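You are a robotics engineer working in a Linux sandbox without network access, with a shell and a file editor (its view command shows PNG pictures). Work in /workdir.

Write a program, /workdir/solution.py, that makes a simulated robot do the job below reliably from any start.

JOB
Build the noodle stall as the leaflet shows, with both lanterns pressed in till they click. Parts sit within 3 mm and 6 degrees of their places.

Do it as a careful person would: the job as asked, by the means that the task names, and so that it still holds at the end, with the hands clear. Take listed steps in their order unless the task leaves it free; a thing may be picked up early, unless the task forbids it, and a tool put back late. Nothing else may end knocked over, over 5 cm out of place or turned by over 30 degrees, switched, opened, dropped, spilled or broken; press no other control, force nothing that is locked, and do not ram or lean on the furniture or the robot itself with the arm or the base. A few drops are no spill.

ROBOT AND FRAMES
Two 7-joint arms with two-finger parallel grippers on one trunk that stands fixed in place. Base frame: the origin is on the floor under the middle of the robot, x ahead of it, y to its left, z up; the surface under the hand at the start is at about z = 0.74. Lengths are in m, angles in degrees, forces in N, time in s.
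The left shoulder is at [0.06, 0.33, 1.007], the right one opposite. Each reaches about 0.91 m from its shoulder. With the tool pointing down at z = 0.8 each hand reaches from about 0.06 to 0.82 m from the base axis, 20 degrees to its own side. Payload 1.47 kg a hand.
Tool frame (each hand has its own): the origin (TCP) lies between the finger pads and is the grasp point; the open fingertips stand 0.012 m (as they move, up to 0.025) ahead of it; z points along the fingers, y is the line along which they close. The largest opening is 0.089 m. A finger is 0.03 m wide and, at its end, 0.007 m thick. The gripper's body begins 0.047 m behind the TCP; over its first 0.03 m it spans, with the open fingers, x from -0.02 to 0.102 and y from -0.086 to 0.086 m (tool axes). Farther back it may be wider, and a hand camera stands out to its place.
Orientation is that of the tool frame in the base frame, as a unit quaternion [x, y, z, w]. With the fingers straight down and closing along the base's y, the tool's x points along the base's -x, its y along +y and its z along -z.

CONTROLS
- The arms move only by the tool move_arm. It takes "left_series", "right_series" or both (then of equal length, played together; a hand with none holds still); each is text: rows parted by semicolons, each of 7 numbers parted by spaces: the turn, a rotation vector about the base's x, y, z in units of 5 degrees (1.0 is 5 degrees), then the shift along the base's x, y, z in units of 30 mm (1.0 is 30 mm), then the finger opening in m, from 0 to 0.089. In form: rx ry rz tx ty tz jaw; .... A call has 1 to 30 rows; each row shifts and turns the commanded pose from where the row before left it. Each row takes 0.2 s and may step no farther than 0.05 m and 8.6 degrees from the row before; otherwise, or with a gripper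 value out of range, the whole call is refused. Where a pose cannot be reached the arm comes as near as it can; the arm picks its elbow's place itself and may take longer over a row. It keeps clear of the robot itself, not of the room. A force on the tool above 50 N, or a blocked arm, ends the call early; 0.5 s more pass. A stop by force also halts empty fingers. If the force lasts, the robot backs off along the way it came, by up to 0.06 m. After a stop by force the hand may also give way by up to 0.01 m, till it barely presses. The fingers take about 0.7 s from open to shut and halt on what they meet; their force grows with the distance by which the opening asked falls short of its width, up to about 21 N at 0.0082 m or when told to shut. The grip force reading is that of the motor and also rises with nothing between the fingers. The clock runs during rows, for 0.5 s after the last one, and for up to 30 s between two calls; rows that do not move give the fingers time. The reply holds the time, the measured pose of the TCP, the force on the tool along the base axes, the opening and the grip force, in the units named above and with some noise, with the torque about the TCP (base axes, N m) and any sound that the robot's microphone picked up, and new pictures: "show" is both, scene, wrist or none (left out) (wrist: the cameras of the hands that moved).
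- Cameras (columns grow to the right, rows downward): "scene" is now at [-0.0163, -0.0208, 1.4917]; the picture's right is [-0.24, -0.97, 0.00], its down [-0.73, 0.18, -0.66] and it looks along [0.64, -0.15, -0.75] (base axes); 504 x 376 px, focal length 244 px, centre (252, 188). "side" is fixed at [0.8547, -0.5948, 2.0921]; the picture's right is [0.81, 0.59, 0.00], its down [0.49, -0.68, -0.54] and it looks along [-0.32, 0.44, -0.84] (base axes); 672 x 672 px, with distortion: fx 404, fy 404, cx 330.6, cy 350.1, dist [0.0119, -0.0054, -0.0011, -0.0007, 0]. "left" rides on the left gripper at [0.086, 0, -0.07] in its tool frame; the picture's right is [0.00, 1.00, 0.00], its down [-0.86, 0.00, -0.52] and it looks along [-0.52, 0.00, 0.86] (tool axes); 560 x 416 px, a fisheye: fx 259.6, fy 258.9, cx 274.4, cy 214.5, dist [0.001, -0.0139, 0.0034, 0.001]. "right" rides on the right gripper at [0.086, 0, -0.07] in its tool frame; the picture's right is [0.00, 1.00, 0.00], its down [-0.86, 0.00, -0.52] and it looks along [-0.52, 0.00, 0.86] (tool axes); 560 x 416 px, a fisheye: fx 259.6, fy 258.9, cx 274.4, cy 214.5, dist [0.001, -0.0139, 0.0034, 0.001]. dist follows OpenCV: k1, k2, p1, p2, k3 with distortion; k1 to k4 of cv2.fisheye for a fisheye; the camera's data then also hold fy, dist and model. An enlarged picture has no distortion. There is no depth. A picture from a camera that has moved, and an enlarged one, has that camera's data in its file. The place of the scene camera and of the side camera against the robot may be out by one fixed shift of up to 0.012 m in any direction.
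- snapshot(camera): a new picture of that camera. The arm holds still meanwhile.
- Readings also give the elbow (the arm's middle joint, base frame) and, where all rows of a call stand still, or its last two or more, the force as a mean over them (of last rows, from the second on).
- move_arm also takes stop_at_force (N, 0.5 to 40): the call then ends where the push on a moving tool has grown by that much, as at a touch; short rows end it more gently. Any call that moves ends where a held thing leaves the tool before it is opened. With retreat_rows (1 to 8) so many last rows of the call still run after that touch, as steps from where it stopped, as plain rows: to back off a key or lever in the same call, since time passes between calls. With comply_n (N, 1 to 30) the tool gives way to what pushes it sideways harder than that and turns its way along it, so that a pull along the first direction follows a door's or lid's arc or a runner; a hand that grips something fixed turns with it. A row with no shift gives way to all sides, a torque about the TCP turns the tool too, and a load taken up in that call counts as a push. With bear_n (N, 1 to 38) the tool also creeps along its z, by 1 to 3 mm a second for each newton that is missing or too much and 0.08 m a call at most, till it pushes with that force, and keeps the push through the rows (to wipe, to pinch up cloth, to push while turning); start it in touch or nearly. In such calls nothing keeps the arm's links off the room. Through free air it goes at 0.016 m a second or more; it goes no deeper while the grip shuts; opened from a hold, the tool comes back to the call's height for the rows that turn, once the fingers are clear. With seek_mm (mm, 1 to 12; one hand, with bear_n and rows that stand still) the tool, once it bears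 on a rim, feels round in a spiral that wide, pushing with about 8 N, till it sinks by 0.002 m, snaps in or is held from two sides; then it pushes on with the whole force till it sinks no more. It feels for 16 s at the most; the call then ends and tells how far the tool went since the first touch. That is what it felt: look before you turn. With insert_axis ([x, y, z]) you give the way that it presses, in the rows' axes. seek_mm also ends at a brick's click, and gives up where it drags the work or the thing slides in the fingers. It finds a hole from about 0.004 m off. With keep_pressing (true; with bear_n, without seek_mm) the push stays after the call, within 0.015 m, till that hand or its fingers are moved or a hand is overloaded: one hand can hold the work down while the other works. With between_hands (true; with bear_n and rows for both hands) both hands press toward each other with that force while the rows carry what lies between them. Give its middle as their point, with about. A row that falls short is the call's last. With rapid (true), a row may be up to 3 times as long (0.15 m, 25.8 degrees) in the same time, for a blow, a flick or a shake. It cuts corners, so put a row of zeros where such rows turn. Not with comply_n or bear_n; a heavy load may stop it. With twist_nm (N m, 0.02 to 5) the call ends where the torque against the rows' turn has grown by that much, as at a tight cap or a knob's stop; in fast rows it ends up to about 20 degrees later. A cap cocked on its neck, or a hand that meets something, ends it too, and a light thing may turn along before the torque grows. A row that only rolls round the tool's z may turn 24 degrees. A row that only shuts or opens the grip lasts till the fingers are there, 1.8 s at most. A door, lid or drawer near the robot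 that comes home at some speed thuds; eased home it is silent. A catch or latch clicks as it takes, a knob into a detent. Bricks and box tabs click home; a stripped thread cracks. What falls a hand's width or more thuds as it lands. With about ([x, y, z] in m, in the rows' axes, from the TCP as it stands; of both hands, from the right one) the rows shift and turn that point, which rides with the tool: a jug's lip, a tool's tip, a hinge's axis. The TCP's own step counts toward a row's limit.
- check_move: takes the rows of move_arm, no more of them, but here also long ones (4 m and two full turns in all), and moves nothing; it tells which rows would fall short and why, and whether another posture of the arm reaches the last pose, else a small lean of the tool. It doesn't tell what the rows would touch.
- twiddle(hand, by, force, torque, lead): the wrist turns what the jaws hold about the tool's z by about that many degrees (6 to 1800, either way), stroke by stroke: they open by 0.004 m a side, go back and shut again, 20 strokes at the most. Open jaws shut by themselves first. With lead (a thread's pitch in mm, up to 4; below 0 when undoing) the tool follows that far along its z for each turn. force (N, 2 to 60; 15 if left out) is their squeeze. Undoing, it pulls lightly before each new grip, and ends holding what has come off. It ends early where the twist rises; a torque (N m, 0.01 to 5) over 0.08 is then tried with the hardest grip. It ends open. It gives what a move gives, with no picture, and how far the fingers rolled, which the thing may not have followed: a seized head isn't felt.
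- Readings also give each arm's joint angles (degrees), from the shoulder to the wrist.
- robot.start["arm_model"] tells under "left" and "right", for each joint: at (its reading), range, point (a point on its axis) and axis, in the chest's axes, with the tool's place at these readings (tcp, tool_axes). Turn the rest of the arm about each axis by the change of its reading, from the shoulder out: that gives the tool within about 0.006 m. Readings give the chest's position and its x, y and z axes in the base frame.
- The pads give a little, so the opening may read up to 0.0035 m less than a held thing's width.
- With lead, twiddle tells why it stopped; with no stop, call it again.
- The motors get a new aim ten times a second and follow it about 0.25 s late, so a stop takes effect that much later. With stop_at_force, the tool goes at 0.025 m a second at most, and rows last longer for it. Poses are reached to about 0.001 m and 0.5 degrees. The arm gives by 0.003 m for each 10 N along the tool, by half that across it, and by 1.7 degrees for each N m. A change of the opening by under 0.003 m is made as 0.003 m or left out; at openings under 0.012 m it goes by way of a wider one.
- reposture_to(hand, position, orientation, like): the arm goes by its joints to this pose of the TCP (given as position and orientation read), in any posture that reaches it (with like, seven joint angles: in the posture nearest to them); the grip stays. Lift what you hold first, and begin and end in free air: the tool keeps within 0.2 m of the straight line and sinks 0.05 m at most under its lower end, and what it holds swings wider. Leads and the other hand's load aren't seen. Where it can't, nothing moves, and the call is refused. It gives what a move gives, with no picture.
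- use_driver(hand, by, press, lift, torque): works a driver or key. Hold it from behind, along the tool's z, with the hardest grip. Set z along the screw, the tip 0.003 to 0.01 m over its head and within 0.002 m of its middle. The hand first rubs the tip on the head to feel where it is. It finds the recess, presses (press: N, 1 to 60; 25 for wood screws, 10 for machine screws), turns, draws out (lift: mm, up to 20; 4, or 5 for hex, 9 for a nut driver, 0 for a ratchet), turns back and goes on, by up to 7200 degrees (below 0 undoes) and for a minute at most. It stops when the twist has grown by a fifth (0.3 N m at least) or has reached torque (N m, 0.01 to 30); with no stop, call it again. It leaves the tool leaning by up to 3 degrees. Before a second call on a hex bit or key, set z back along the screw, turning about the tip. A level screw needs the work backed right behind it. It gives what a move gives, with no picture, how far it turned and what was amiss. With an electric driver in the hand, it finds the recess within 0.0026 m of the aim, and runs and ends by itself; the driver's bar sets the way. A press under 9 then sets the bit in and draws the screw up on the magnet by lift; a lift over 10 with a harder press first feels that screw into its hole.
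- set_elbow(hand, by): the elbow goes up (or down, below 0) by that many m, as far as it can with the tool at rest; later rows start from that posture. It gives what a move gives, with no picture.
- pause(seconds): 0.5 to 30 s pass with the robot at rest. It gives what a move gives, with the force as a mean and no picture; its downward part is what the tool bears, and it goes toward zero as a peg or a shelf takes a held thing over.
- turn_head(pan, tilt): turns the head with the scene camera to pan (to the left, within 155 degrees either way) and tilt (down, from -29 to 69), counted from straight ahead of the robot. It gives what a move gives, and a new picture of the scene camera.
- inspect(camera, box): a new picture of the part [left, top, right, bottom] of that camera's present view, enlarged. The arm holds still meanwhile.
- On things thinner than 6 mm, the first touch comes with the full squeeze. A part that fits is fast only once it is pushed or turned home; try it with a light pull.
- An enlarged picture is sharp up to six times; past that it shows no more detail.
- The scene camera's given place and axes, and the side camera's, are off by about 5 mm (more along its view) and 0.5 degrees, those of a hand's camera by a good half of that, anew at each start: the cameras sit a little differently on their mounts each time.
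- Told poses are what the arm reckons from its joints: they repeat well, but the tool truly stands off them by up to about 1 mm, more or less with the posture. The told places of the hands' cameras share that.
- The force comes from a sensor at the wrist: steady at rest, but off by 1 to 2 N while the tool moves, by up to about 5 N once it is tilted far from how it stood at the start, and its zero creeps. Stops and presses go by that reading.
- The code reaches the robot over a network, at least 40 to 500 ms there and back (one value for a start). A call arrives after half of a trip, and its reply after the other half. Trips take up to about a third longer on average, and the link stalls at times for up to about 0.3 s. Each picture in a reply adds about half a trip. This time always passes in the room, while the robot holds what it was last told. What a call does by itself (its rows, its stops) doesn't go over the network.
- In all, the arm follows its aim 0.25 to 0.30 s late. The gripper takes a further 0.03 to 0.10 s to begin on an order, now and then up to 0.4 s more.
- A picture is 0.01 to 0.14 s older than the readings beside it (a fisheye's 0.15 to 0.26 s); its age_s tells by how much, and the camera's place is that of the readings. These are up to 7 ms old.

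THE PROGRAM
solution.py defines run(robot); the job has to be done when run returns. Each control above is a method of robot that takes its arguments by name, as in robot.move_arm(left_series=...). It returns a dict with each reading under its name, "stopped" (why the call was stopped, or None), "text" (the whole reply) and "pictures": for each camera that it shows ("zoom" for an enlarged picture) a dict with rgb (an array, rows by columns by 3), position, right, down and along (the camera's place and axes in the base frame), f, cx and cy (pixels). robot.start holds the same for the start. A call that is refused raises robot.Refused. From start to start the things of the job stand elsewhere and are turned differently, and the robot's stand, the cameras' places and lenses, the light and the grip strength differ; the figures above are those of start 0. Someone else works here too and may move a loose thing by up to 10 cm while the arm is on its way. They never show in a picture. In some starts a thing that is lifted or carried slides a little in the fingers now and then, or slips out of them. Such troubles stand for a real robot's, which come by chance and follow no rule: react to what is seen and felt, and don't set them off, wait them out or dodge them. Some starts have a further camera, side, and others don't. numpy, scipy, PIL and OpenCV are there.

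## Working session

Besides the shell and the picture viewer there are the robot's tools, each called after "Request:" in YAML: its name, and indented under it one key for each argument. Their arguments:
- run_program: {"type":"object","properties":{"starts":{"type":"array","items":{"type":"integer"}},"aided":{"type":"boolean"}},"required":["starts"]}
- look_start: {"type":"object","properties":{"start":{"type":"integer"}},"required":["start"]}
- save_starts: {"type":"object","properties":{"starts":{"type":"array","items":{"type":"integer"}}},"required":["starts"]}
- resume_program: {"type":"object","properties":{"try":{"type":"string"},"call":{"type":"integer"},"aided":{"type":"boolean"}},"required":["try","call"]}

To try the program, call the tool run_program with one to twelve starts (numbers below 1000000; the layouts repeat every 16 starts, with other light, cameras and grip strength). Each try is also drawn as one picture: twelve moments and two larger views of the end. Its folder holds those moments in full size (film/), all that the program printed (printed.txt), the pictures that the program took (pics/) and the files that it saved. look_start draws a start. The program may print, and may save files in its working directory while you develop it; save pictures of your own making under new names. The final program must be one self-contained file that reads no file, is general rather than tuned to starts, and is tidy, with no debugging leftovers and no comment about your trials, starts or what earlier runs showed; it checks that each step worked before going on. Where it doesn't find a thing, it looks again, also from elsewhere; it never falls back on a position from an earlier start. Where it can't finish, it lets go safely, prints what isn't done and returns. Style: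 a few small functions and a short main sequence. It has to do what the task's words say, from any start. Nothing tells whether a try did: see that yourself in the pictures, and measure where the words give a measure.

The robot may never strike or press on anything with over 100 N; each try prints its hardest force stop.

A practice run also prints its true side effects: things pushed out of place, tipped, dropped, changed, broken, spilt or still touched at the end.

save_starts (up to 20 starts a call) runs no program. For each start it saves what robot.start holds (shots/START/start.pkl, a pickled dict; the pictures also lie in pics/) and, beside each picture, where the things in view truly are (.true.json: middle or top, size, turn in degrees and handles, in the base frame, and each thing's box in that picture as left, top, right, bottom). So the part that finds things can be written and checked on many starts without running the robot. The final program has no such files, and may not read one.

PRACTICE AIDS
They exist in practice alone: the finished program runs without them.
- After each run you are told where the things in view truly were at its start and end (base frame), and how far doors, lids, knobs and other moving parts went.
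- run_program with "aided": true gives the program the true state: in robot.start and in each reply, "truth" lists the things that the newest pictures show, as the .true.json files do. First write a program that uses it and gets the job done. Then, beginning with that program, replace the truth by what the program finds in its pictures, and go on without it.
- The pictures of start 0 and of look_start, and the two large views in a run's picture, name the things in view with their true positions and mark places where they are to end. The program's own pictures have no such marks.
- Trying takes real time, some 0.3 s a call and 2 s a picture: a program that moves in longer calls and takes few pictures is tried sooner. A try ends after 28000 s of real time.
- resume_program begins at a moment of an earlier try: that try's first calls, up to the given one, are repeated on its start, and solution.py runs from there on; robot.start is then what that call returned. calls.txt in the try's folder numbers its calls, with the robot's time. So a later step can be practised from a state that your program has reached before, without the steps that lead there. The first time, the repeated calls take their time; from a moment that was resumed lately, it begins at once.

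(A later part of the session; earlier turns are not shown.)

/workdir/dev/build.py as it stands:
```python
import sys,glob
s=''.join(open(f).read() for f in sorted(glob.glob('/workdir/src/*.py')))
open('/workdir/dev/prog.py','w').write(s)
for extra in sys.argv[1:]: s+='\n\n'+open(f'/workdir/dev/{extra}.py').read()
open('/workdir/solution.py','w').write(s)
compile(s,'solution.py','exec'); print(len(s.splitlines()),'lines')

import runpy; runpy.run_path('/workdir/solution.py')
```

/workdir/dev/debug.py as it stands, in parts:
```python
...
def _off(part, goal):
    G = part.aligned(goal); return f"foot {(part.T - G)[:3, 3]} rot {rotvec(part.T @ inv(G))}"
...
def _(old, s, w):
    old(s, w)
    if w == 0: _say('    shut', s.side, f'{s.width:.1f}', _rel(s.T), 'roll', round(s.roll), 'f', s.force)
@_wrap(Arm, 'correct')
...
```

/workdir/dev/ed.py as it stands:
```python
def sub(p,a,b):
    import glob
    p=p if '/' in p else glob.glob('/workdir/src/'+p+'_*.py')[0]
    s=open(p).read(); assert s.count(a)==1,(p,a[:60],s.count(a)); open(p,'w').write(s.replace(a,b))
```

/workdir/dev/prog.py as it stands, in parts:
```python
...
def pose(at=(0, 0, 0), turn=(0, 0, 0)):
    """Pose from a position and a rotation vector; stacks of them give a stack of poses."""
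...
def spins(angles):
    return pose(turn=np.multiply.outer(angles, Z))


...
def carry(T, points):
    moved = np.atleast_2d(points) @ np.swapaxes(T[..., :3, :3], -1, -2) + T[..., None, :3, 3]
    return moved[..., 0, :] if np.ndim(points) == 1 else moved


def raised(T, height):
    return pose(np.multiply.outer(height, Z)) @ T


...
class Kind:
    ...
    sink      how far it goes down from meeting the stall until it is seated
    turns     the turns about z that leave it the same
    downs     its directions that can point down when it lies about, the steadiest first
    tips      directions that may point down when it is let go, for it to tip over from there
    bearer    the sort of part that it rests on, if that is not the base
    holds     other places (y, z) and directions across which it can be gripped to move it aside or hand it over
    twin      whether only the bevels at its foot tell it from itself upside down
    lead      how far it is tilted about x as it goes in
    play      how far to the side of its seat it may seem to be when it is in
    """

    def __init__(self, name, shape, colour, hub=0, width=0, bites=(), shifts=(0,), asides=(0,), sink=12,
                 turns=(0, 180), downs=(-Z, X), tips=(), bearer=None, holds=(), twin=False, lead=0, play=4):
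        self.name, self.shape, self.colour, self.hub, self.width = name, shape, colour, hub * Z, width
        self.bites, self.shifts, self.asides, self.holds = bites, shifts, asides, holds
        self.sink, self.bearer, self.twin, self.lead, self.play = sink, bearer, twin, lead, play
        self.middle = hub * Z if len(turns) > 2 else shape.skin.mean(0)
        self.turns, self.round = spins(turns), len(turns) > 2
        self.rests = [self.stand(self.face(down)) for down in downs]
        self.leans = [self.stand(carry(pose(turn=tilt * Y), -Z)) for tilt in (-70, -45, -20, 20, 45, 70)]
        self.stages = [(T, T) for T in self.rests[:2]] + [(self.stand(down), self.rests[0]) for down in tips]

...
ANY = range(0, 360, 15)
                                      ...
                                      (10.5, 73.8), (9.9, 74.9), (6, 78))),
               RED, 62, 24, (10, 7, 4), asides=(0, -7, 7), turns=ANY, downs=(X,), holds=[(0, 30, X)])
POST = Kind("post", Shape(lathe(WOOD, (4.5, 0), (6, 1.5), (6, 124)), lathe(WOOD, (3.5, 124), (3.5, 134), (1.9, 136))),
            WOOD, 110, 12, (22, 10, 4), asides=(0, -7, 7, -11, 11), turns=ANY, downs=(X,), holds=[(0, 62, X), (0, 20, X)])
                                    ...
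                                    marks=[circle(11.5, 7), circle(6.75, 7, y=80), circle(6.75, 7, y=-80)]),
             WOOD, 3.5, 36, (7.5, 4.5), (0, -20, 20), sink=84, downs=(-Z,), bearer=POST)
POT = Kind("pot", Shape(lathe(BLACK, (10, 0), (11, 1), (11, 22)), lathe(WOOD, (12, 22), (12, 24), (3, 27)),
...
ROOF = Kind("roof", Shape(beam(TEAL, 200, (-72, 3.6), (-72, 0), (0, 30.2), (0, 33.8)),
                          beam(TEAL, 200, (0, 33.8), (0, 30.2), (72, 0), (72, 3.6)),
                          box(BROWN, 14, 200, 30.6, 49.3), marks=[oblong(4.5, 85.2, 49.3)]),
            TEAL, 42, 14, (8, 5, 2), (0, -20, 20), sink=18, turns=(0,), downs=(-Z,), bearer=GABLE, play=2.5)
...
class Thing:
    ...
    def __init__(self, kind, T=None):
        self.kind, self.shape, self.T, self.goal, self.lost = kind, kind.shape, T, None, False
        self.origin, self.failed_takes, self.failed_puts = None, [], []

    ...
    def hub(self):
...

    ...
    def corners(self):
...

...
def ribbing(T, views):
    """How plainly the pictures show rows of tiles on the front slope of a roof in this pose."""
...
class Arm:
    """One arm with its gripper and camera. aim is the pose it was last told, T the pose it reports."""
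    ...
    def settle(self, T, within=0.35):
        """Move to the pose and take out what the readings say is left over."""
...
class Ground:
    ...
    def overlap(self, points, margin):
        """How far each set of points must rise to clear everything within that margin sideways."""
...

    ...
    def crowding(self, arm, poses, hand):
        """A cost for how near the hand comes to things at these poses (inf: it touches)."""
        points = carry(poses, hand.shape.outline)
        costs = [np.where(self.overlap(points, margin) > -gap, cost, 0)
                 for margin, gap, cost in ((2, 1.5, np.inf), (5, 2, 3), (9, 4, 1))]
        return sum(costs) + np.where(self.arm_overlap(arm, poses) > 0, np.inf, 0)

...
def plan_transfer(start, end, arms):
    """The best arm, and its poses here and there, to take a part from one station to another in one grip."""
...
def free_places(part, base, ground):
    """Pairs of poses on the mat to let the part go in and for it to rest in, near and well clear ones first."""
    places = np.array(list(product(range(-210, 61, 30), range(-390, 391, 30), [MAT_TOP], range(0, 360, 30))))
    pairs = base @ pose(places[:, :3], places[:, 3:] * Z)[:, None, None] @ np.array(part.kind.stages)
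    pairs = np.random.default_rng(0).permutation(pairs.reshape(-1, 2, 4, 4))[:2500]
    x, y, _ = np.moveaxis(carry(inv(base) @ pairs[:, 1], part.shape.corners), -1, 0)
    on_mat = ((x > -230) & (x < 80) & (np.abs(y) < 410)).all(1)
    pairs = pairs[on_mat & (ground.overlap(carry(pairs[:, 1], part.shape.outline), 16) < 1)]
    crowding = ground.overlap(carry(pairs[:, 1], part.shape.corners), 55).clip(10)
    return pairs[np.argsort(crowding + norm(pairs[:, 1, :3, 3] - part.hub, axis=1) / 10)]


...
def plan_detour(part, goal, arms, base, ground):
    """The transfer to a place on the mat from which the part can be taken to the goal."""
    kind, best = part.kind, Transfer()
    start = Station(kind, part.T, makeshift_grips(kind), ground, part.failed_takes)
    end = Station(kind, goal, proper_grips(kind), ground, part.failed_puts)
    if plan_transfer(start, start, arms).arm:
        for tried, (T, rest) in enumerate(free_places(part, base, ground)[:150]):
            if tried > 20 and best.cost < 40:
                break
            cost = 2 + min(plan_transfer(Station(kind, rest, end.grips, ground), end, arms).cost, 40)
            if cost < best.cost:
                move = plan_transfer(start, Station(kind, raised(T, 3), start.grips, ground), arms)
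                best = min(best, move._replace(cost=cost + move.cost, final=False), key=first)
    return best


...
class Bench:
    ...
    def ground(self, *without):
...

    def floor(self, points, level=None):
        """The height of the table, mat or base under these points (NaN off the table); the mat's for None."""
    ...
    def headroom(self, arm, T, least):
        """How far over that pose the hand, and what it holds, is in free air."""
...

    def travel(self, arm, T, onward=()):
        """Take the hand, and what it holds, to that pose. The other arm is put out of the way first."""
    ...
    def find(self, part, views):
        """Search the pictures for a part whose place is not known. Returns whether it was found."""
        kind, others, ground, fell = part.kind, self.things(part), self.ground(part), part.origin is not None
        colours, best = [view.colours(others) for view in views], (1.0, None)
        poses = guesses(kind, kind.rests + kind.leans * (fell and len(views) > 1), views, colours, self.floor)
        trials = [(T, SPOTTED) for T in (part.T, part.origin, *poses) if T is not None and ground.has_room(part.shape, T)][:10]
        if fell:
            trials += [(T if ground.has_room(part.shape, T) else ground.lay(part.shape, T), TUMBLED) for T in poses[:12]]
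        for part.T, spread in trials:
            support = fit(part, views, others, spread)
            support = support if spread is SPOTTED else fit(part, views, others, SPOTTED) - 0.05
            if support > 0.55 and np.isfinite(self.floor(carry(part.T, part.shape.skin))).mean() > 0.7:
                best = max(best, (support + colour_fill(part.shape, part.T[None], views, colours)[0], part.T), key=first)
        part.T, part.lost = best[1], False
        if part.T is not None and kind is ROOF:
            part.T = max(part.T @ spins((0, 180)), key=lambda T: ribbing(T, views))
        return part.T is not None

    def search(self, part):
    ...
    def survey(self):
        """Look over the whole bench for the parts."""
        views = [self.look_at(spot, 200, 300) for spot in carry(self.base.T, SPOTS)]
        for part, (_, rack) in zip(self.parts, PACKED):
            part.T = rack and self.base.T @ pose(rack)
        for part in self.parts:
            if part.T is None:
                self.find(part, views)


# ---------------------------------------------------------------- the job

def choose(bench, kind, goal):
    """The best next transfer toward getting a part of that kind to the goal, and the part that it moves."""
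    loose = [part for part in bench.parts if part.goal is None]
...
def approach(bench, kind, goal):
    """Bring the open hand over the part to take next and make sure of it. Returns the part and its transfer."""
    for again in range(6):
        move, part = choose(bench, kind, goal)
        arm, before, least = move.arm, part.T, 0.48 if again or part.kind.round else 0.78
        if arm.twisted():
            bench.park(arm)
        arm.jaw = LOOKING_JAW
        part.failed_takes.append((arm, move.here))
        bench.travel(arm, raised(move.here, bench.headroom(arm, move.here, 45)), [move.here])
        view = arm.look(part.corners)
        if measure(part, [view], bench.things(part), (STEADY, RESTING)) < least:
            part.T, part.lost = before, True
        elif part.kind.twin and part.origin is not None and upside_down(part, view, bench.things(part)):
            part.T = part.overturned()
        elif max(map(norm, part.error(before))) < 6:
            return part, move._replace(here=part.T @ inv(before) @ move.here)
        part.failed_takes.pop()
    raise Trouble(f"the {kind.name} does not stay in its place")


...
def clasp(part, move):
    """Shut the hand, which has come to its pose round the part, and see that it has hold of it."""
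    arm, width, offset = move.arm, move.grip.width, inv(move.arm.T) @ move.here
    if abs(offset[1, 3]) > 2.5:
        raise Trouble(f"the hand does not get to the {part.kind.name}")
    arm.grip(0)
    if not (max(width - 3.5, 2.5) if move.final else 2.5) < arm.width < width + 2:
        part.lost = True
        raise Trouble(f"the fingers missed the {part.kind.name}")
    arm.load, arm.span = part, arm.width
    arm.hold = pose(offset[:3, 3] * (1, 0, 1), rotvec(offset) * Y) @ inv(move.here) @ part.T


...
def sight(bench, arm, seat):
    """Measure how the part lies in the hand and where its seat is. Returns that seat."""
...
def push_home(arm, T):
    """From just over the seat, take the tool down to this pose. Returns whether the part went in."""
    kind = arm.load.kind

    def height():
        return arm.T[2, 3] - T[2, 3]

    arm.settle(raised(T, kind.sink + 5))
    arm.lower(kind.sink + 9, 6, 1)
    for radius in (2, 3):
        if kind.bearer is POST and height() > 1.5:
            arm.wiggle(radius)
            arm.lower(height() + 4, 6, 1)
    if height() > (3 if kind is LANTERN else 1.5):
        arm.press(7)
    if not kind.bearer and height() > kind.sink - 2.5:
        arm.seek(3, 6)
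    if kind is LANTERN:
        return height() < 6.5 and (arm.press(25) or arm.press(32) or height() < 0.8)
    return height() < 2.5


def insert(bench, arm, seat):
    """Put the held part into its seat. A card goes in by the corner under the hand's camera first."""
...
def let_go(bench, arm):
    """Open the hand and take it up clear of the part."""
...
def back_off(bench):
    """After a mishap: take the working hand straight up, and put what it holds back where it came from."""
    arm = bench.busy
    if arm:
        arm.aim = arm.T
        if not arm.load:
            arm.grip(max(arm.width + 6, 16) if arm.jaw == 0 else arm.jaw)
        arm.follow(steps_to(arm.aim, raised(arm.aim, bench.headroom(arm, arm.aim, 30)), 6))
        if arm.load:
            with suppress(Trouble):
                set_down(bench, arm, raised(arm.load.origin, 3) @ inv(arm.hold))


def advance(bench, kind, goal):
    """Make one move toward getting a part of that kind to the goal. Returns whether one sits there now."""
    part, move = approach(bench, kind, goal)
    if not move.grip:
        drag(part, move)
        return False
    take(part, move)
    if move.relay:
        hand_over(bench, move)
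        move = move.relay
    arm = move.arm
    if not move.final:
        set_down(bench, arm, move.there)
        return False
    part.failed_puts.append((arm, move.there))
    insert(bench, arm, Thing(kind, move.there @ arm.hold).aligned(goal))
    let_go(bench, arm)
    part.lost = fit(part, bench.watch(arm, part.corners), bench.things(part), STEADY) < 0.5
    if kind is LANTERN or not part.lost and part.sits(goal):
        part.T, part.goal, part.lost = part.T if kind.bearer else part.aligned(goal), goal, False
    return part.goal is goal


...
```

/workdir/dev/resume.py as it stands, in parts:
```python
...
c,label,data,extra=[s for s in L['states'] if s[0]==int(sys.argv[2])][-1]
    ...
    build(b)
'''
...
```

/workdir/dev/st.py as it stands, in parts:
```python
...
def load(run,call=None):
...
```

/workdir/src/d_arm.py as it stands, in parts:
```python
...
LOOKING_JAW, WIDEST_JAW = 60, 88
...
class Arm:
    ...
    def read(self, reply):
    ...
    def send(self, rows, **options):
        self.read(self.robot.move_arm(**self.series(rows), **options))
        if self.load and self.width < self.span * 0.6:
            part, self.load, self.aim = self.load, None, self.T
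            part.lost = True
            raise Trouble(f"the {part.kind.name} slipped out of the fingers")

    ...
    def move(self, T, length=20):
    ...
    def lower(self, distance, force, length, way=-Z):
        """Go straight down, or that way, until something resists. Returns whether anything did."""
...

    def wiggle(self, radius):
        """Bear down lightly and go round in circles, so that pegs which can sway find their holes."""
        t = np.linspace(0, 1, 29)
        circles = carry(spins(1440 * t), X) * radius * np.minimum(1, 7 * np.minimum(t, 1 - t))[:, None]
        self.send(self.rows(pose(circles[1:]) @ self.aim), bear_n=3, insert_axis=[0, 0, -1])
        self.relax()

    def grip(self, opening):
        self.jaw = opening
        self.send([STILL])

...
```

View /workdir/v.png

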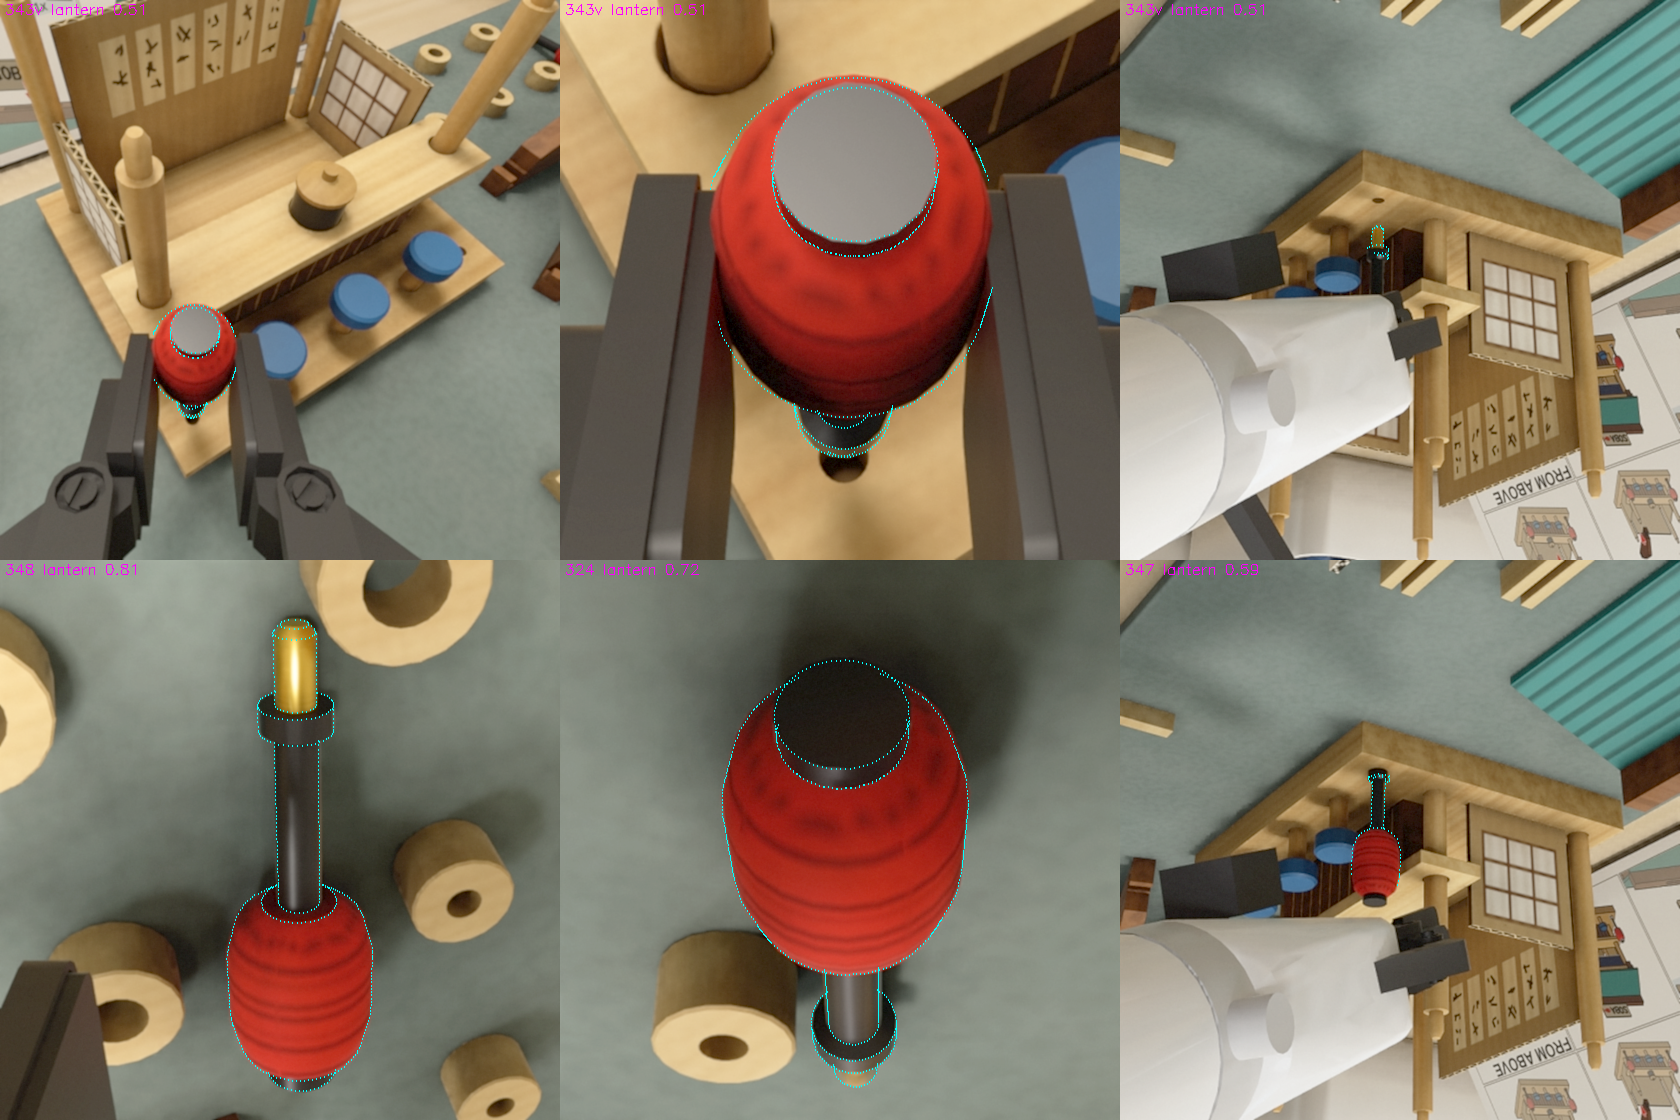

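```bash
cd /workdir/dev; cp -r ../src src_ctx9; cat > p.py <<'EOF'
from ed import sub
sub('b','''    play      how far to the side of its seat it may seem to be when it is in
''','''    play      how far to the side of its seat it may seem to be when it is in
    clamp     how far the fingers are told to shut on it
''')
sub('b','twin=False, lead=0, play=4):','twin=False, lead=0, play=4, clamp=0):')
sub('b','''        self.bites, self.shifts, self.asides, self.holds = bites, shifts, asides, holds
''','''        self.bites, self.shifts, self.asides, self.holds, self.clamp = bites, shifts, asides, holds, clamp
''')
sub('b','turns=ANY, downs=(X,), holds=[(0, 30, X)])','turns=ANY, downs=(X,), clamp=18.5)')
sub('b','sink=84, downs=(-Z,), bearer=POST)','sink=72, downs=(-Z,), bearer=POST, lead=1.5)')
sub('b','self.origin, self.failed_takes, self.failed_puts = None, [], []','self.origin, self.detours, self.failed_takes, self.failed_puts = None, 0, [], []')
sub('d','if self.load and self.width < self.span * 0.6:','if self.load and self.width < (self.span + self.jaw) / 2:')
s=open('/workdir/src/d_arm.py').read()
i=s.index('    def wiggle'); j=s.index('    def grip(self')
s=s[:i]+'''    def dab(self, distance):
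        """Go down very gently. Where something catches, try a little to one side after another."""
        start = self.aim
        for count in range(1, 20):
            if not self.lower(self.aim[2, 3] - start[2, 3] + distance, 1, 1):
                self.move(raised(start, -distance))
                return True
            aside = carry(spins(137.5 * count), 0.5 * count ** 0.5 * X)
            self.move(raised(pose(aside) @ start, self.aim[2, 3] - start[2, 3] + 1.5))
        return False

'''+s[j:]
open('/workdir/src/d_arm.py','w').write(s)
sub('g','''    arm.lower(kind.sink + 9, 6, 1)
    for radius in (2, 3):
        if kind.bearer is POST and height() > 1.5:
            arm.wiggle(radius)
            arm.lower(height() + 4, 6, 1)
''','''    if kind.bearer is POST and not arm.dab(12):
        return False
    arm.lower(height() + 4, 6, 1)
    if kind.clamp:
        arm.grip(0)
''')
sub('g','''    arm.grip(0)
    if not (max(width - 3.5, 2.5) if move.final else 2.5) < arm.width < width + 2:''','''    arm.grip(part.kind.clamp)
    if not max(arm.jaw + 2, width - 3.5 if move.final else 0) < arm.width < width + 2:''')
sub('g','''        if not arm.load:
            arm.grip(max(arm.width + 6, 16) if arm.jaw == 0 else arm.jaw)
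''','''        if not arm.load and arm.width > arm.jaw + 1.5:
            arm.grip(min(max(arm.width + 6, 16), WIDEST_JAW))
''')
sub('g','0.48 if again or part.kind.round else 0.78','0.5 - 0.03 * again if again or part.kind.round else 0.78')
sub('g','''    if not move.final:
        set_down''','''    if not move.final:
        part.detours += 1
        set_down''')
sub('e','cost = 2 + min(plan_transfer(','cost = 2 + 6 * part.detours + min(plan_transfer(')
sub('e','if tried > 20 and best.cost < 40:','if tried > 20 and best.cost < 40 + 6 * part.detours:')
sub('e','''    pairs = pairs[on_mat & (ground.overlap(carry(pairs[:, 1], part.shape.outline), 16) < 1)]
    crowding = ground.overlap(carry(pairs[:, 1], part.shape.corners), 55).clip(10)
    return pairs[np.argsort(crowding + norm(pairs[:, 1, :3, 3] - part.hub, axis=1) / 10)]''','''    pairs = pairs[on_mat & (ground.overlap(carry(pairs[:, 1], part.shape.outline), 16) < 1)]
    crowding = ground.overlap(carry(pairs[:, 1], part.shape.corners), 55).clip(10)
    return pairs[np.argsort(crowding + norm(pairs[:, 1, :3, 3] - part.hub, axis=1) / 10)]''')
sub('e','np.random.default_rng(0).permutation(pairs','np.random.default_rng(part.detours).permutation(pairs')
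sub('e','((2, 1.5, np.inf), (5, 2, 3), (9, 4, 1))]','((2, 1.5, np.inf), (5, 2, 3), (9, 4, 1), (55, -800, np.inf))]')
sub('f','''        if part.T is not None and kind is ROOF:
            part.T = max(part.T @ spins((0, 180)), key=lambda T: ribbing(T, views))
        return part.T is not None
''','''        if part.T is None:
            return False
        if kind is ROOF:
            part.T = max(part.T @ spins((0, 180)), key=lambda T: ribbing(T, views))
        sunk = self.floor(part.hub[None])[0] - part.corners[:, 2].min()
        part.T = raised(part.T, sunk if 0 < sunk < 4 else 0)
        return True
''')
EOF
python3 p.py; grep -n "wiggle" debug.py ../src/*.py; sed -i "s/    if w == 0: _say/    if w in (0, 18.5): _say/" debug.py; python3 build.py debug; ls -d ../runs/026_* ../runs/031_* ../runs/032_* ../runs/02[345]_*
```

```text
1914 lines
../runs/023_start16
../runs/023_start17
../runs/023_start18
../runs/023_start19
../runs/024_start18
../runs/024_start20
../runs/024_start21
../runs/024_start22
../runs/025_start18
../runs/025_start21
../runs/026_start24
../runs/026_start25
../runs/026_start26
../runs/026_start27
../runs/031_start44
../runs/031_start45
../runs/031_start46
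../runs/031_start47
../runs/032_start48
../runs/032_start49
../runs/032_start50
../runs/032_start51
```

```bash
cd /workdir/dev; ls -d ../runs/*start7 ../runs/*start23 ../runs/*start39 2>/dev/null; (OMP_NUM_THREADS=1 nohup python3 ps.py 032_start50 032_start49 032_start48 032_start51 024_start20 025_start21 024_start22 026_start24 026_start25 026_start26 026_start27 031_start44 031_start45 031_start46 031_start47 > o1.txt 2>&1 &); cat > x3.py <<'EOF'
def _go(b, label, extra):
    arm = b.busy; part = arm.load; seat = extra[0]; sink = part.kind.sink
    T = seat @ inv(arm.hold)
    b.travel(arm, raised(T, b.headroom(arm, T, sink + 15)), [T])
    n = [0]; old = Arm.lower
    def lower(s, *a): n[0] += 1; r = old(s, *a); hs.append(round(s.T[2, 3] - T[2, 3] - sink, 1)); return r
    Arm.lower = lower
    for aside, yaw in ERR:
        S = sight(b, arm, seat); print('---', aside, yaw, _off(part, S)); hs = []
        T = S @ pose((*aside, 0), yaw * Z) @ pose(turn=part.kind.lead * X) @ inv(arm.hold)
        arm.settle(raised(T, sink + 5)); n[0] = 0
        print(arm.dab(12), n[0], np.array(hs))
        arm.move(raised(arm.aim, T[2, 3] + sink + 8 - arm.T[2, 3]), 3)
    Arm.lower = old
    insert(b, arm, seat); let_go(b, arm)
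ERR = (((0, 0), 0), ((0.8, 0), 0.6), ((-0.8, 0), -0.6), ((0, 1.2), 0), ((0, -1.2), 0), ((-1.2, 0.5), 0))
EOF
python3 resume.py 032_start48 729 x3
```

```text
../runs/012_start7
1935 lines
032_start48 729 insert
```

Request:
resume_program:
  try: "032_start48"
  call: 729

```text
start 48: the program ran to its end; ended at 1487 s after 167 calls; force stops 0; side effects: none; picture: runs/037_start48/film.png
truly, at the start (base frame, m): stall post middle [0.73, -0.322, 0.817], turned -90.0 degrees; stall post middle [0.73, -0.382, 0.817], turned -90.0 degrees; stall post middle [0.73, -0.442, 0.817], turned -90.0 degrees; stall post middle [0.73, -0.502, 0.817], turned -90.0 degrees; peg stool middle [0.672, -0.404, 0.77], turned -91.0 degrees; peg stool middle [0.778, -0.344, 0.761], turned -42.0 degrees; peg stool middle [0.553, -0.587, 0.761], turned -111.0 degrees; menu wall middle [0.56, 0.143, 0.803], turned -90.0 degrees; window wall middle [0.512, 0.193, 0.788], turned -90.0 degrees; window wall middle [0.512, 0.093, 0.788], turned -90.0 degrees; counter block middle [0.541, -0.13, 0.775], turned 89.0 degrees; counter plank middle [0.465, -0.152, 0.762], turned -90.0 degrees; noodle pot middle [0.417, -0.136, 0.755], turned 30.0 degrees; gable beam middle [0.596, -0.364, 0.774], turned 151.0 degrees; gable beam middle [0.448, -0.363, 0.774], turned -26.0 degrees; shop curtain middle [0.512, -0.427, 0.77], turned -90.0 degrees
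truly, at the end (base frame, m): stall post middle [0.627, -0.236, 0.823], turned -81.0 degrees; stall post middle [0.723, -0.077, 0.823], turned -75.0 degrees; stall post middle [0.723, -0.236, 0.823], turned -60.0 degrees; stall post middle [0.627, -0.076, 0.823], turned -59.0 degrees; peg stool middle [0.588, -0.11, 0.776], turned -75.0 degrees; peg stool middle [0.588, -0.202, 0.776], turned -174.0 degrees; peg stool middle [0.588, -0.157, 0.776], turned -69.0 degrees; menu wall middle [0.723, -0.157, 0.809], turned -90.0 degrees; window wall middle [0.68, -0.077, 0.794], turned -180.0 degrees; window wall middle [0.68, -0.237, 0.794], turned -180.0 degrees; counter block middle [0.628, -0.156, 0.781], turned 90.0 degrees; counter plank middle [0.628, -0.156, 0.81], turned -90.0 degrees; noodle pot middle [0.417, -0.136, 0.755], turned 30.0 degrees; gable beam middle [0.596, -0.364, 0.774], turned 151.0 degrees; gable beam middle [0.448, -0.363, 0.774], turned -26.0 degrees; shop curtain middle [0.512, -0.427, 0.77], turned -90.0 degrees
--- (0, 0) 0 foot [ 0.43 -0.7  98.11] rot [-0.35  0.84  0.24]
True 6 [ 1.5  1.7  1.6  1.4  1.7 -7.3]
--- (0.8, 0) 0.6 foot [-0.45  0.68 80.65] rot [ 1.55 -0.04 -0.33]
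True 2 [-2.6 -6. ]
--- (-0.8, 0) -0.6 foot [ 0.49  0.19 79.94] rot [1.19 0.17 0.66]
True 9 [ 1.7  1.7  1.5  1.7  1.9  1.6  1.7  1.7 -7.2]
--- (0, 1.2) 0 foot [-0.95 -0.64 79.83] rot [ 1.5  -0.24 -0.33]
True 3 [ 1.8  1.6 -5.6]
--- (0, -1.2) 0 foot [-0.22  1.38 79.96] rot [ 1.49 -0.34  0.16]
True 12 [ 1.8  1.6  1.9  1.6  1.9  1.9 -2.5 -2.4 -2.4 -2.4 -2.6 -6.3]
--- (-1.2, 0.5) 0 foot [ 0.37 -1.6  80.4 ] rot [1.58 0.12 0.17]
True 9 [ 1.7  1.7  1.7  1.8  1.8  1.8  1.7  1.6 -6.8]
```

```bash
cd /workdir/dev; python3 - <<'EOF'
from ed import sub
sub('g','not arm.dab(12):','not (arm.dab(5) and arm.dab(7)):')
import pickle
L=pickle.load(open('/workdir/runs/031_start45/log.pkl','rb')); print([(s[0],s[1]) for s in L['states'] if 600<s[0]<1000])
EOF
grep -n "STEP gable" ../runs/031_start45/debug.txt; sed -i 's/arm.dab(12)/arm.dab(5) and arm.dab(7)/; s/^ERR = .*/ERR = (((0, 0), 0), ((0, 0), 0), ((1.5, 0), 1), ((-1.5, 0), 0), ((0, 1.5), 0), ((0, -2), 0))/' x3.py; cat o1.txt
```

```text
[(614, 'insert'), (636, 'step'), (673, 'insert'), (698, 'step'), (711, 'insert'), (752, 'step'), (760, 'insert'), (783, 'step'), (792, 'insert'), (821, 'step'), (832, 'insert'), (849, 'mishap'), (861, 'insert'), (884, 'step'), (892, 'insert'), (917, 'mishap')]
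274:[1219|698] STEP gable beam [  0.  80. 112.] tilt 0.0 yaw 90.0
291:[1317|752] STEP gable beam [ -0. -80. 112.] tilt 0.0 yaw 90.0
032_start50 49s [stool aside 14] [lantern drag 4] [lantern aside 16]
032_start49 39s [lantern aside 10] [lantern drag 1] lantern 13
032_start48 41s [post aside 21] [lantern aside 23] [roof aside 8]
032_start51 27s [stool aside 18] [lantern aside 15]
024_start20 26s [lantern aside 19] [roof aside 6]
025_start21 29s [lantern aside 14]
024_start22 38s [pot aside 16] [lantern aside 11] [lantern aside 20]
026_start24 20s
026_start25 24s [lantern aside 13]
```

```bash
cd /workdir/dev; python3 resume.py 031_start45 711 x3
```

```text
1935 lines
031_start45 711 insert
```

Request:
resume_program:
  try: "031_start45"
  call: 711

```text
start 45: the program ran to its end; ended at 1419 s after 127 calls; force stops 0; side effects: none; picture: runs/038_start45/film.png
truly, at the start (base frame, m): stall post middle [0.68, -0.322, 0.817], turned -90.0 degrees; stall post middle [0.68, -0.382, 0.817], turned -90.0 degrees; stall post middle [0.68, -0.442, 0.817], turned -90.0 degrees; stall post middle [0.68, -0.502, 0.817], turned -90.0 degrees; peg stool middle [0.62, -0.322, 0.77], turned -90.0 degrees; peg stool middle [0.845, -0.473, 0.761], turned -86.0 degrees; peg stool middle [0.489, -0.573, 0.77], turned -162.0 degrees; menu wall middle [0.51, 0.143, 0.803], turned -90.0 degrees; window wall middle [0.462, 0.193, 0.788], turned -90.0 degrees; window wall middle [0.462, 0.093, 0.788], turned -90.0 degrees; counter block middle [0.594, -0.282, 0.775], turned -179.0 degrees; counter plank middle [0.415, -0.152, 0.762], turned -90.0 degrees; noodle pot middle [0.429, -0.365, 0.764], turned -146.0 degrees; gable beam middle [0.565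, -0.382, 0.774], turned 0.0 degrees; gable beam middle [0.417, -0.517, 0.774], turned 4.0 degrees; shop curtain middle [0.462, -0.427, 0.77], turned -90.0 degrees
truly, at the end (base frame, m): stall post middle [0.578, -0.077, 0.823], turned -59.0 degrees; stall post middle [0.674, -0.237, 0.823], turned -78.0 degrees; stall post middle [0.674, -0.076, 0.823], turned -60.0 degrees; stall post middle [0.579, -0.237, 0.823], turned -59.0 degrees; peg stool middle [0.539, -0.111, 0.776], turned -155.0 degrees; peg stool middle [0.539, -0.203, 0.776], turned 148.0 degrees; peg stool middle [0.539, -0.156, 0.776], turned -115.0 degrees; menu wall middle [0.674, -0.157, 0.809], turned -90.0 degrees; window wall middle [0.631, -0.076, 0.794], turned -180.0 degrees; window wall middle [0.631, -0.237, 0.794], turned -180.0 degrees; counter block middle [0.578, -0.156, 0.781], turned -90.0 degrees; counter plank middle [0.579, -0.156, 0.81], turned -89.0 degrees; noodle pot middle [0.579, -0.156, 0.822], turned -90.0 degrees; gable beam middle [0.626, -0.077, 0.904], turned 90.0 degrees; gable beam middle [0.417, -0.517, 0.774], turned 4.0 degrees; shop curtain middle [0.462, -0.427, 0.77], turned -90.0 degrees
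--- (0, 0) 0 foot [ 0.8   1.21 27.17] rot [ 0.4   0.11 -0.26]
True 10 [ 0.2  0.1 -0.   0.2 -0.   0.1  0.1 -0.  -0.1 -7.3]
--- (0, 0) 0 foot [-0.88 -0.93 20.16] rot [-0.22  0.2  -0.24]
True 2 [ 0.2 -6.9]
--- (1.5, 0) 1 foot [-0.57  0.39 19.88] rot [-0.15  0.18  0.18]
True 4 [ 0.2  0.1 -0.1 -7.1]
--- (-1.5, 0) 0 foot [-0.7   1.8  20.06] rot [-0.35 -0.23  0.92]
True 3 [ 0.5  0.3 -6.7]
--- (0, 1.5) 0 foot [-0.02 -2.27 19.74] rot [-0.3  -0.17  0.46]
True 2 [ 0.2 -7. ]
--- (0, -2) 0 foot [-2.33 -0.15 20.16] rot [-0.13  0.31 -0.08]
True 3 [ 0.2 -0.3 -7.9]
```

```bash
cd /workdir/dev; sleep 60; cat o1.txt; python3 build.py debug
```

```text
032_start50 49s [stool aside 14] [lantern drag 4] [lantern aside 16]
032_start49 39s [lantern aside 10] [lantern drag 1] lantern 13
032_start48 41s [post aside 21] [lantern aside 23] [roof aside 8]
032_start51 27s [stool aside 18] [lantern aside 15]
024_start20 26s [lantern aside 19] [roof aside 6]
025_start21 29s [lantern aside 14]
024_start22 38s [pot aside 16] [lantern aside 11] [lantern aside 20]
026_start24 20s
026_start25 24s [lantern aside 13]
026_start26 25s [lantern aside 13]
026_start27 20s
031_start44 35s [pot aside 14] [lantern aside 21]
031_start45 20s [lantern aside 19]
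031_start46 30s [lantern drag 1] [lantern drag 2]
031_start47 22s [lantern aside 12]
1914 lines
```

Request:
run_program:
  starts: [65,66,62]

```text
start 65: the program ran to its end; ended at 1400 s after 971 calls; force stops 0; side effects: none; picture: runs/039_start65/film.png
truly, at the start (base frame, m): stall post middle [0.63, -0.222, 0.817], turned -90.0 degrees; stall post middle [0.63, -0.282, 0.817], turned -90.0 degrees; stall post middle [0.63, -0.342, 0.817], turned -90.0 degrees; stall post middle [0.63, -0.402, 0.817], turned -90.0 degrees; peg stool middle [0.826, -0.313, 0.761], turned -141.0 degrees; peg stool middle [0.672, -0.193, 0.761], turned -130.0 degrees; peg stool middle [0.457, -0.401, 0.77], turned -97.0 degrees; menu wall middle [0.46, 0.243, 0.803], turned -90.0 degrees; window wall middle [0.412, 0.293, 0.788], turned -90.0 degrees; window wall middle [0.412, 0.193, 0.788], turned -90.0 degrees; counter block middle [0.407, -0.11, 0.775], turned -89.0 degrees; counter plank middle [0.365, -0.052, 0.762], turned -90.0 degrees; noodle pot middle [0.337, -0.343, 0.764], turned -61.0 degrees; gable beam middle [0.503, -0.274, 0.774], turned -175.0 degrees; gable beam middle [0.465, -0.282, 0.774], turned 0.0 degrees; shop curtain middle [0.412, -0.327, 0.77], turned -90.0 degrees
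truly, at the end (base frame, m): stall post middle [0.527, 0.023, 0.823], turned -58.0 degrees; stall post middle [0.623, 0.023, 0.823], turned -58.0 degrees; stall post middle [0.527, -0.137, 0.823], turned -61.0 degrees; stall post middle [0.623, -0.137, 0.823], turned -61.0 degrees; peg stool middle [0.488, -0.103, 0.776], turned -6.0 degrees; peg stool middle [0.488, -0.011, 0.776], turned -67.0 degrees; peg stool middle [0.488, -0.057, 0.776], turned -55.0 degrees; menu wall middle [0.623, -0.056, 0.809], turned -90.0 degrees; window wall middle [0.58, 0.023, 0.794], turned -180.0 degrees; window wall middle [0.58, -0.137, 0.794], turned -180.0 degrees; counter block middle [0.527, -0.057, 0.781], turned -90.0 degrees; counter plank middle [0.528, -0.056, 0.81], turned -90.0 degrees; noodle pot middle [0.528, -0.056, 0.822], turned 14.0 degrees; gable beam middle [0.575, -0.137, 0.904], turned -90.0 degrees; gable beam middle [0.575, 0.023, 0.904], turned 90.0 degrees; shop curtain middle [0.515, -0.058, 0.876], turned -90.0 degrees
The stall is built.

start 66: the program ran to its end; ended at 2014 s after 1050 calls; force stops 0; side effects: none; picture: runs/039_start66/film.png
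truly, at the start (base frame, m): stall post middle [0.68, -0.172, 0.817], turned -90.0 degrees; stall post middle [0.68, -0.232, 0.817], turned -90.0 degrees; stall post middle [0.68, -0.292, 0.817], turned -90.0 degrees; stall post middle [0.68, -0.352, 0.817], turned -90.0 degrees; peg stool middle [0.736, -0.25, 0.749], turned 74.0 degrees; peg stool middle [0.807, -0.282, 0.761], turned -1.0 degrees; peg stool middle [0.652, -0.402, 0.77], turned 108.0 degrees; menu wall middle [0.51, 0.293, 0.803], turned -90.0 degrees; window wall middle [0.462, 0.343, 0.788], turned -90.0 degrees; window wall middle [0.462, 0.243, 0.788], turned -90.0 degrees; counter block middle [0.52, 0.123, 0.775], turned -175.0 degrees; counter plank middle [0.415, -0.002, 0.762], turned -90.0 degrees; noodle pot middle [0.422, -0.208, 0.764], turned 81.0 degrees; gable beam middle [0.565, -0.232, 0.774], turned 0.0 degrees; gable beam middle [0.515, -0.194, 0.774], turned 16.0 degrees; shop curtain middle [0.462, -0.277, 0.77], turned -90.0 degrees
truly, at the end (base frame, m): stall post middle [0.578, -0.086, 0.823], turned -79.0 degrees; stall post middle [0.673, -0.088, 0.823], turned -76.0 degrees; stall post middle [0.577, 0.073, 0.823], turned -59.0 degrees; stall post middle [0.673, 0.073, 0.823], turned -74.0 degrees; peg stool middle [0.538, -0.053, 0.776], turned 132.0 degrees; peg stool middle [0.538, 0.039, 0.776], turned -22.0 degrees; peg stool middle [0.538, -0.007, 0.776], turned -138.0 degrees; menu wall middle [0.673, -0.007, 0.809], turned -90.0 degrees; window wall middle [0.63, 0.073, 0.794], turned -180.0 degrees; window wall middle [0.63, -0.087, 0.794], turned 180.0 degrees; counter block middle [0.577, -0.007, 0.781], turned 90.0 degrees; counter plank middle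 [0.577, -0.007, 0.81], turned -90.0 degrees; noodle pot middle [0.577, -0.007, 0.822], turned 98.0 degrees; gable beam middle [0.626, -0.088, 0.904], turned -93.0 degrees; gable beam middle [0.625, 0.074, 0.904], turned 90.0 degrees; shop curtain middle [0.566, -0.006, 0.876], turned -90.0 degrees
The stall is built.

start 62: the program ran to its end; ended at 1508 s after 875 calls; force stops 0; side effects: none; picture: runs/039_start62/film.png
truly, at the start (base frame, m): stall post middle [0.58, -0.272, 0.817], turned -90.0 degrees; stall post middle [0.58, -0.332, 0.817], turned -90.0 degrees; stall post middle [0.58, -0.392, 0.817], turned -90.0 degrees; stall post middle [0.58, -0.452, 0.817], turned -90.0 degrees; peg stool middle [0.696, -0.373, 0.761], turned 110.0 degrees; peg stool middle [0.516, -0.287, 0.77], turned 10.0 degrees; peg stool middle [0.418, -0.469, 0.77], turned 64.0 degrees; menu wall middle [0.41, 0.193, 0.803], turned -90.0 degrees; window wall middle [0.362, 0.243, 0.788], turned -90.0 degrees; window wall middle [0.362, 0.143, 0.788], turned -90.0 degrees; counter block middle [0.348, 0.062, 0.775], turned -171.0 degrees; counter plank middle [0.315, -0.102, 0.762], turned -90.0 degrees; noodle pot middle [0.294, -0.253, 0.764], turned -58.0 degrees; gable beam middle [0.309, -0.358, 0.774], turned 170.0 degrees; gable beam middle [0.417, -0.316, 0.774], turned 166.0 degrees; shop curtain middle [0.362, -0.377, 0.77], turned -90.0 degrees
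truly, at the end (base frame, m): stall post middle [0.478, -0.026, 0.823], turned -58.0 degrees; stall post middle [0.573, -0.026, 0.823], turned -57.0 degrees; stall post middle [0.478, -0.186, 0.823], turned -58.0 degrees; stall post middle [0.573, -0.187, 0.823], turned -59.0 degrees; peg stool middle [0.438, -0.061, 0.776], turned -7.0 degrees; peg stool middle [0.438, -0.153, 0.776], turned 34.0 degrees; peg stool middle [0.438, -0.107, 0.776], turned 110.0 degrees; menu wall middle [0.573, -0.107, 0.809], turned -90.0 degrees; window wall middle [0.53, -0.187, 0.794], turned -180.0 degrees; window wall middle [0.53, -0.027, 0.794], turned 180.0 degrees; counter block middle [0.477, -0.107, 0.781], turned 90.0 degrees; counter plank middle [0.478, -0.106, 0.81], turned -90.0 degrees; noodle pot middle [0.479, -0.106, 0.822], turned -50.0 degrees; gable beam middle [0.309, -0.358, 0.774], turned 170.0 degrees; gable beam middle [0.417, -0.316, 0.774], turned 166.0 degrees; shop curtain middle [0.362, -0.377, 0.77], turned -90.0 degrees
DEADEND the lantern could not be put in
Stopping: the lantern could not be put in.
Not put in: lantern, gable beam, gable beam, curtain, roof, sign.
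```

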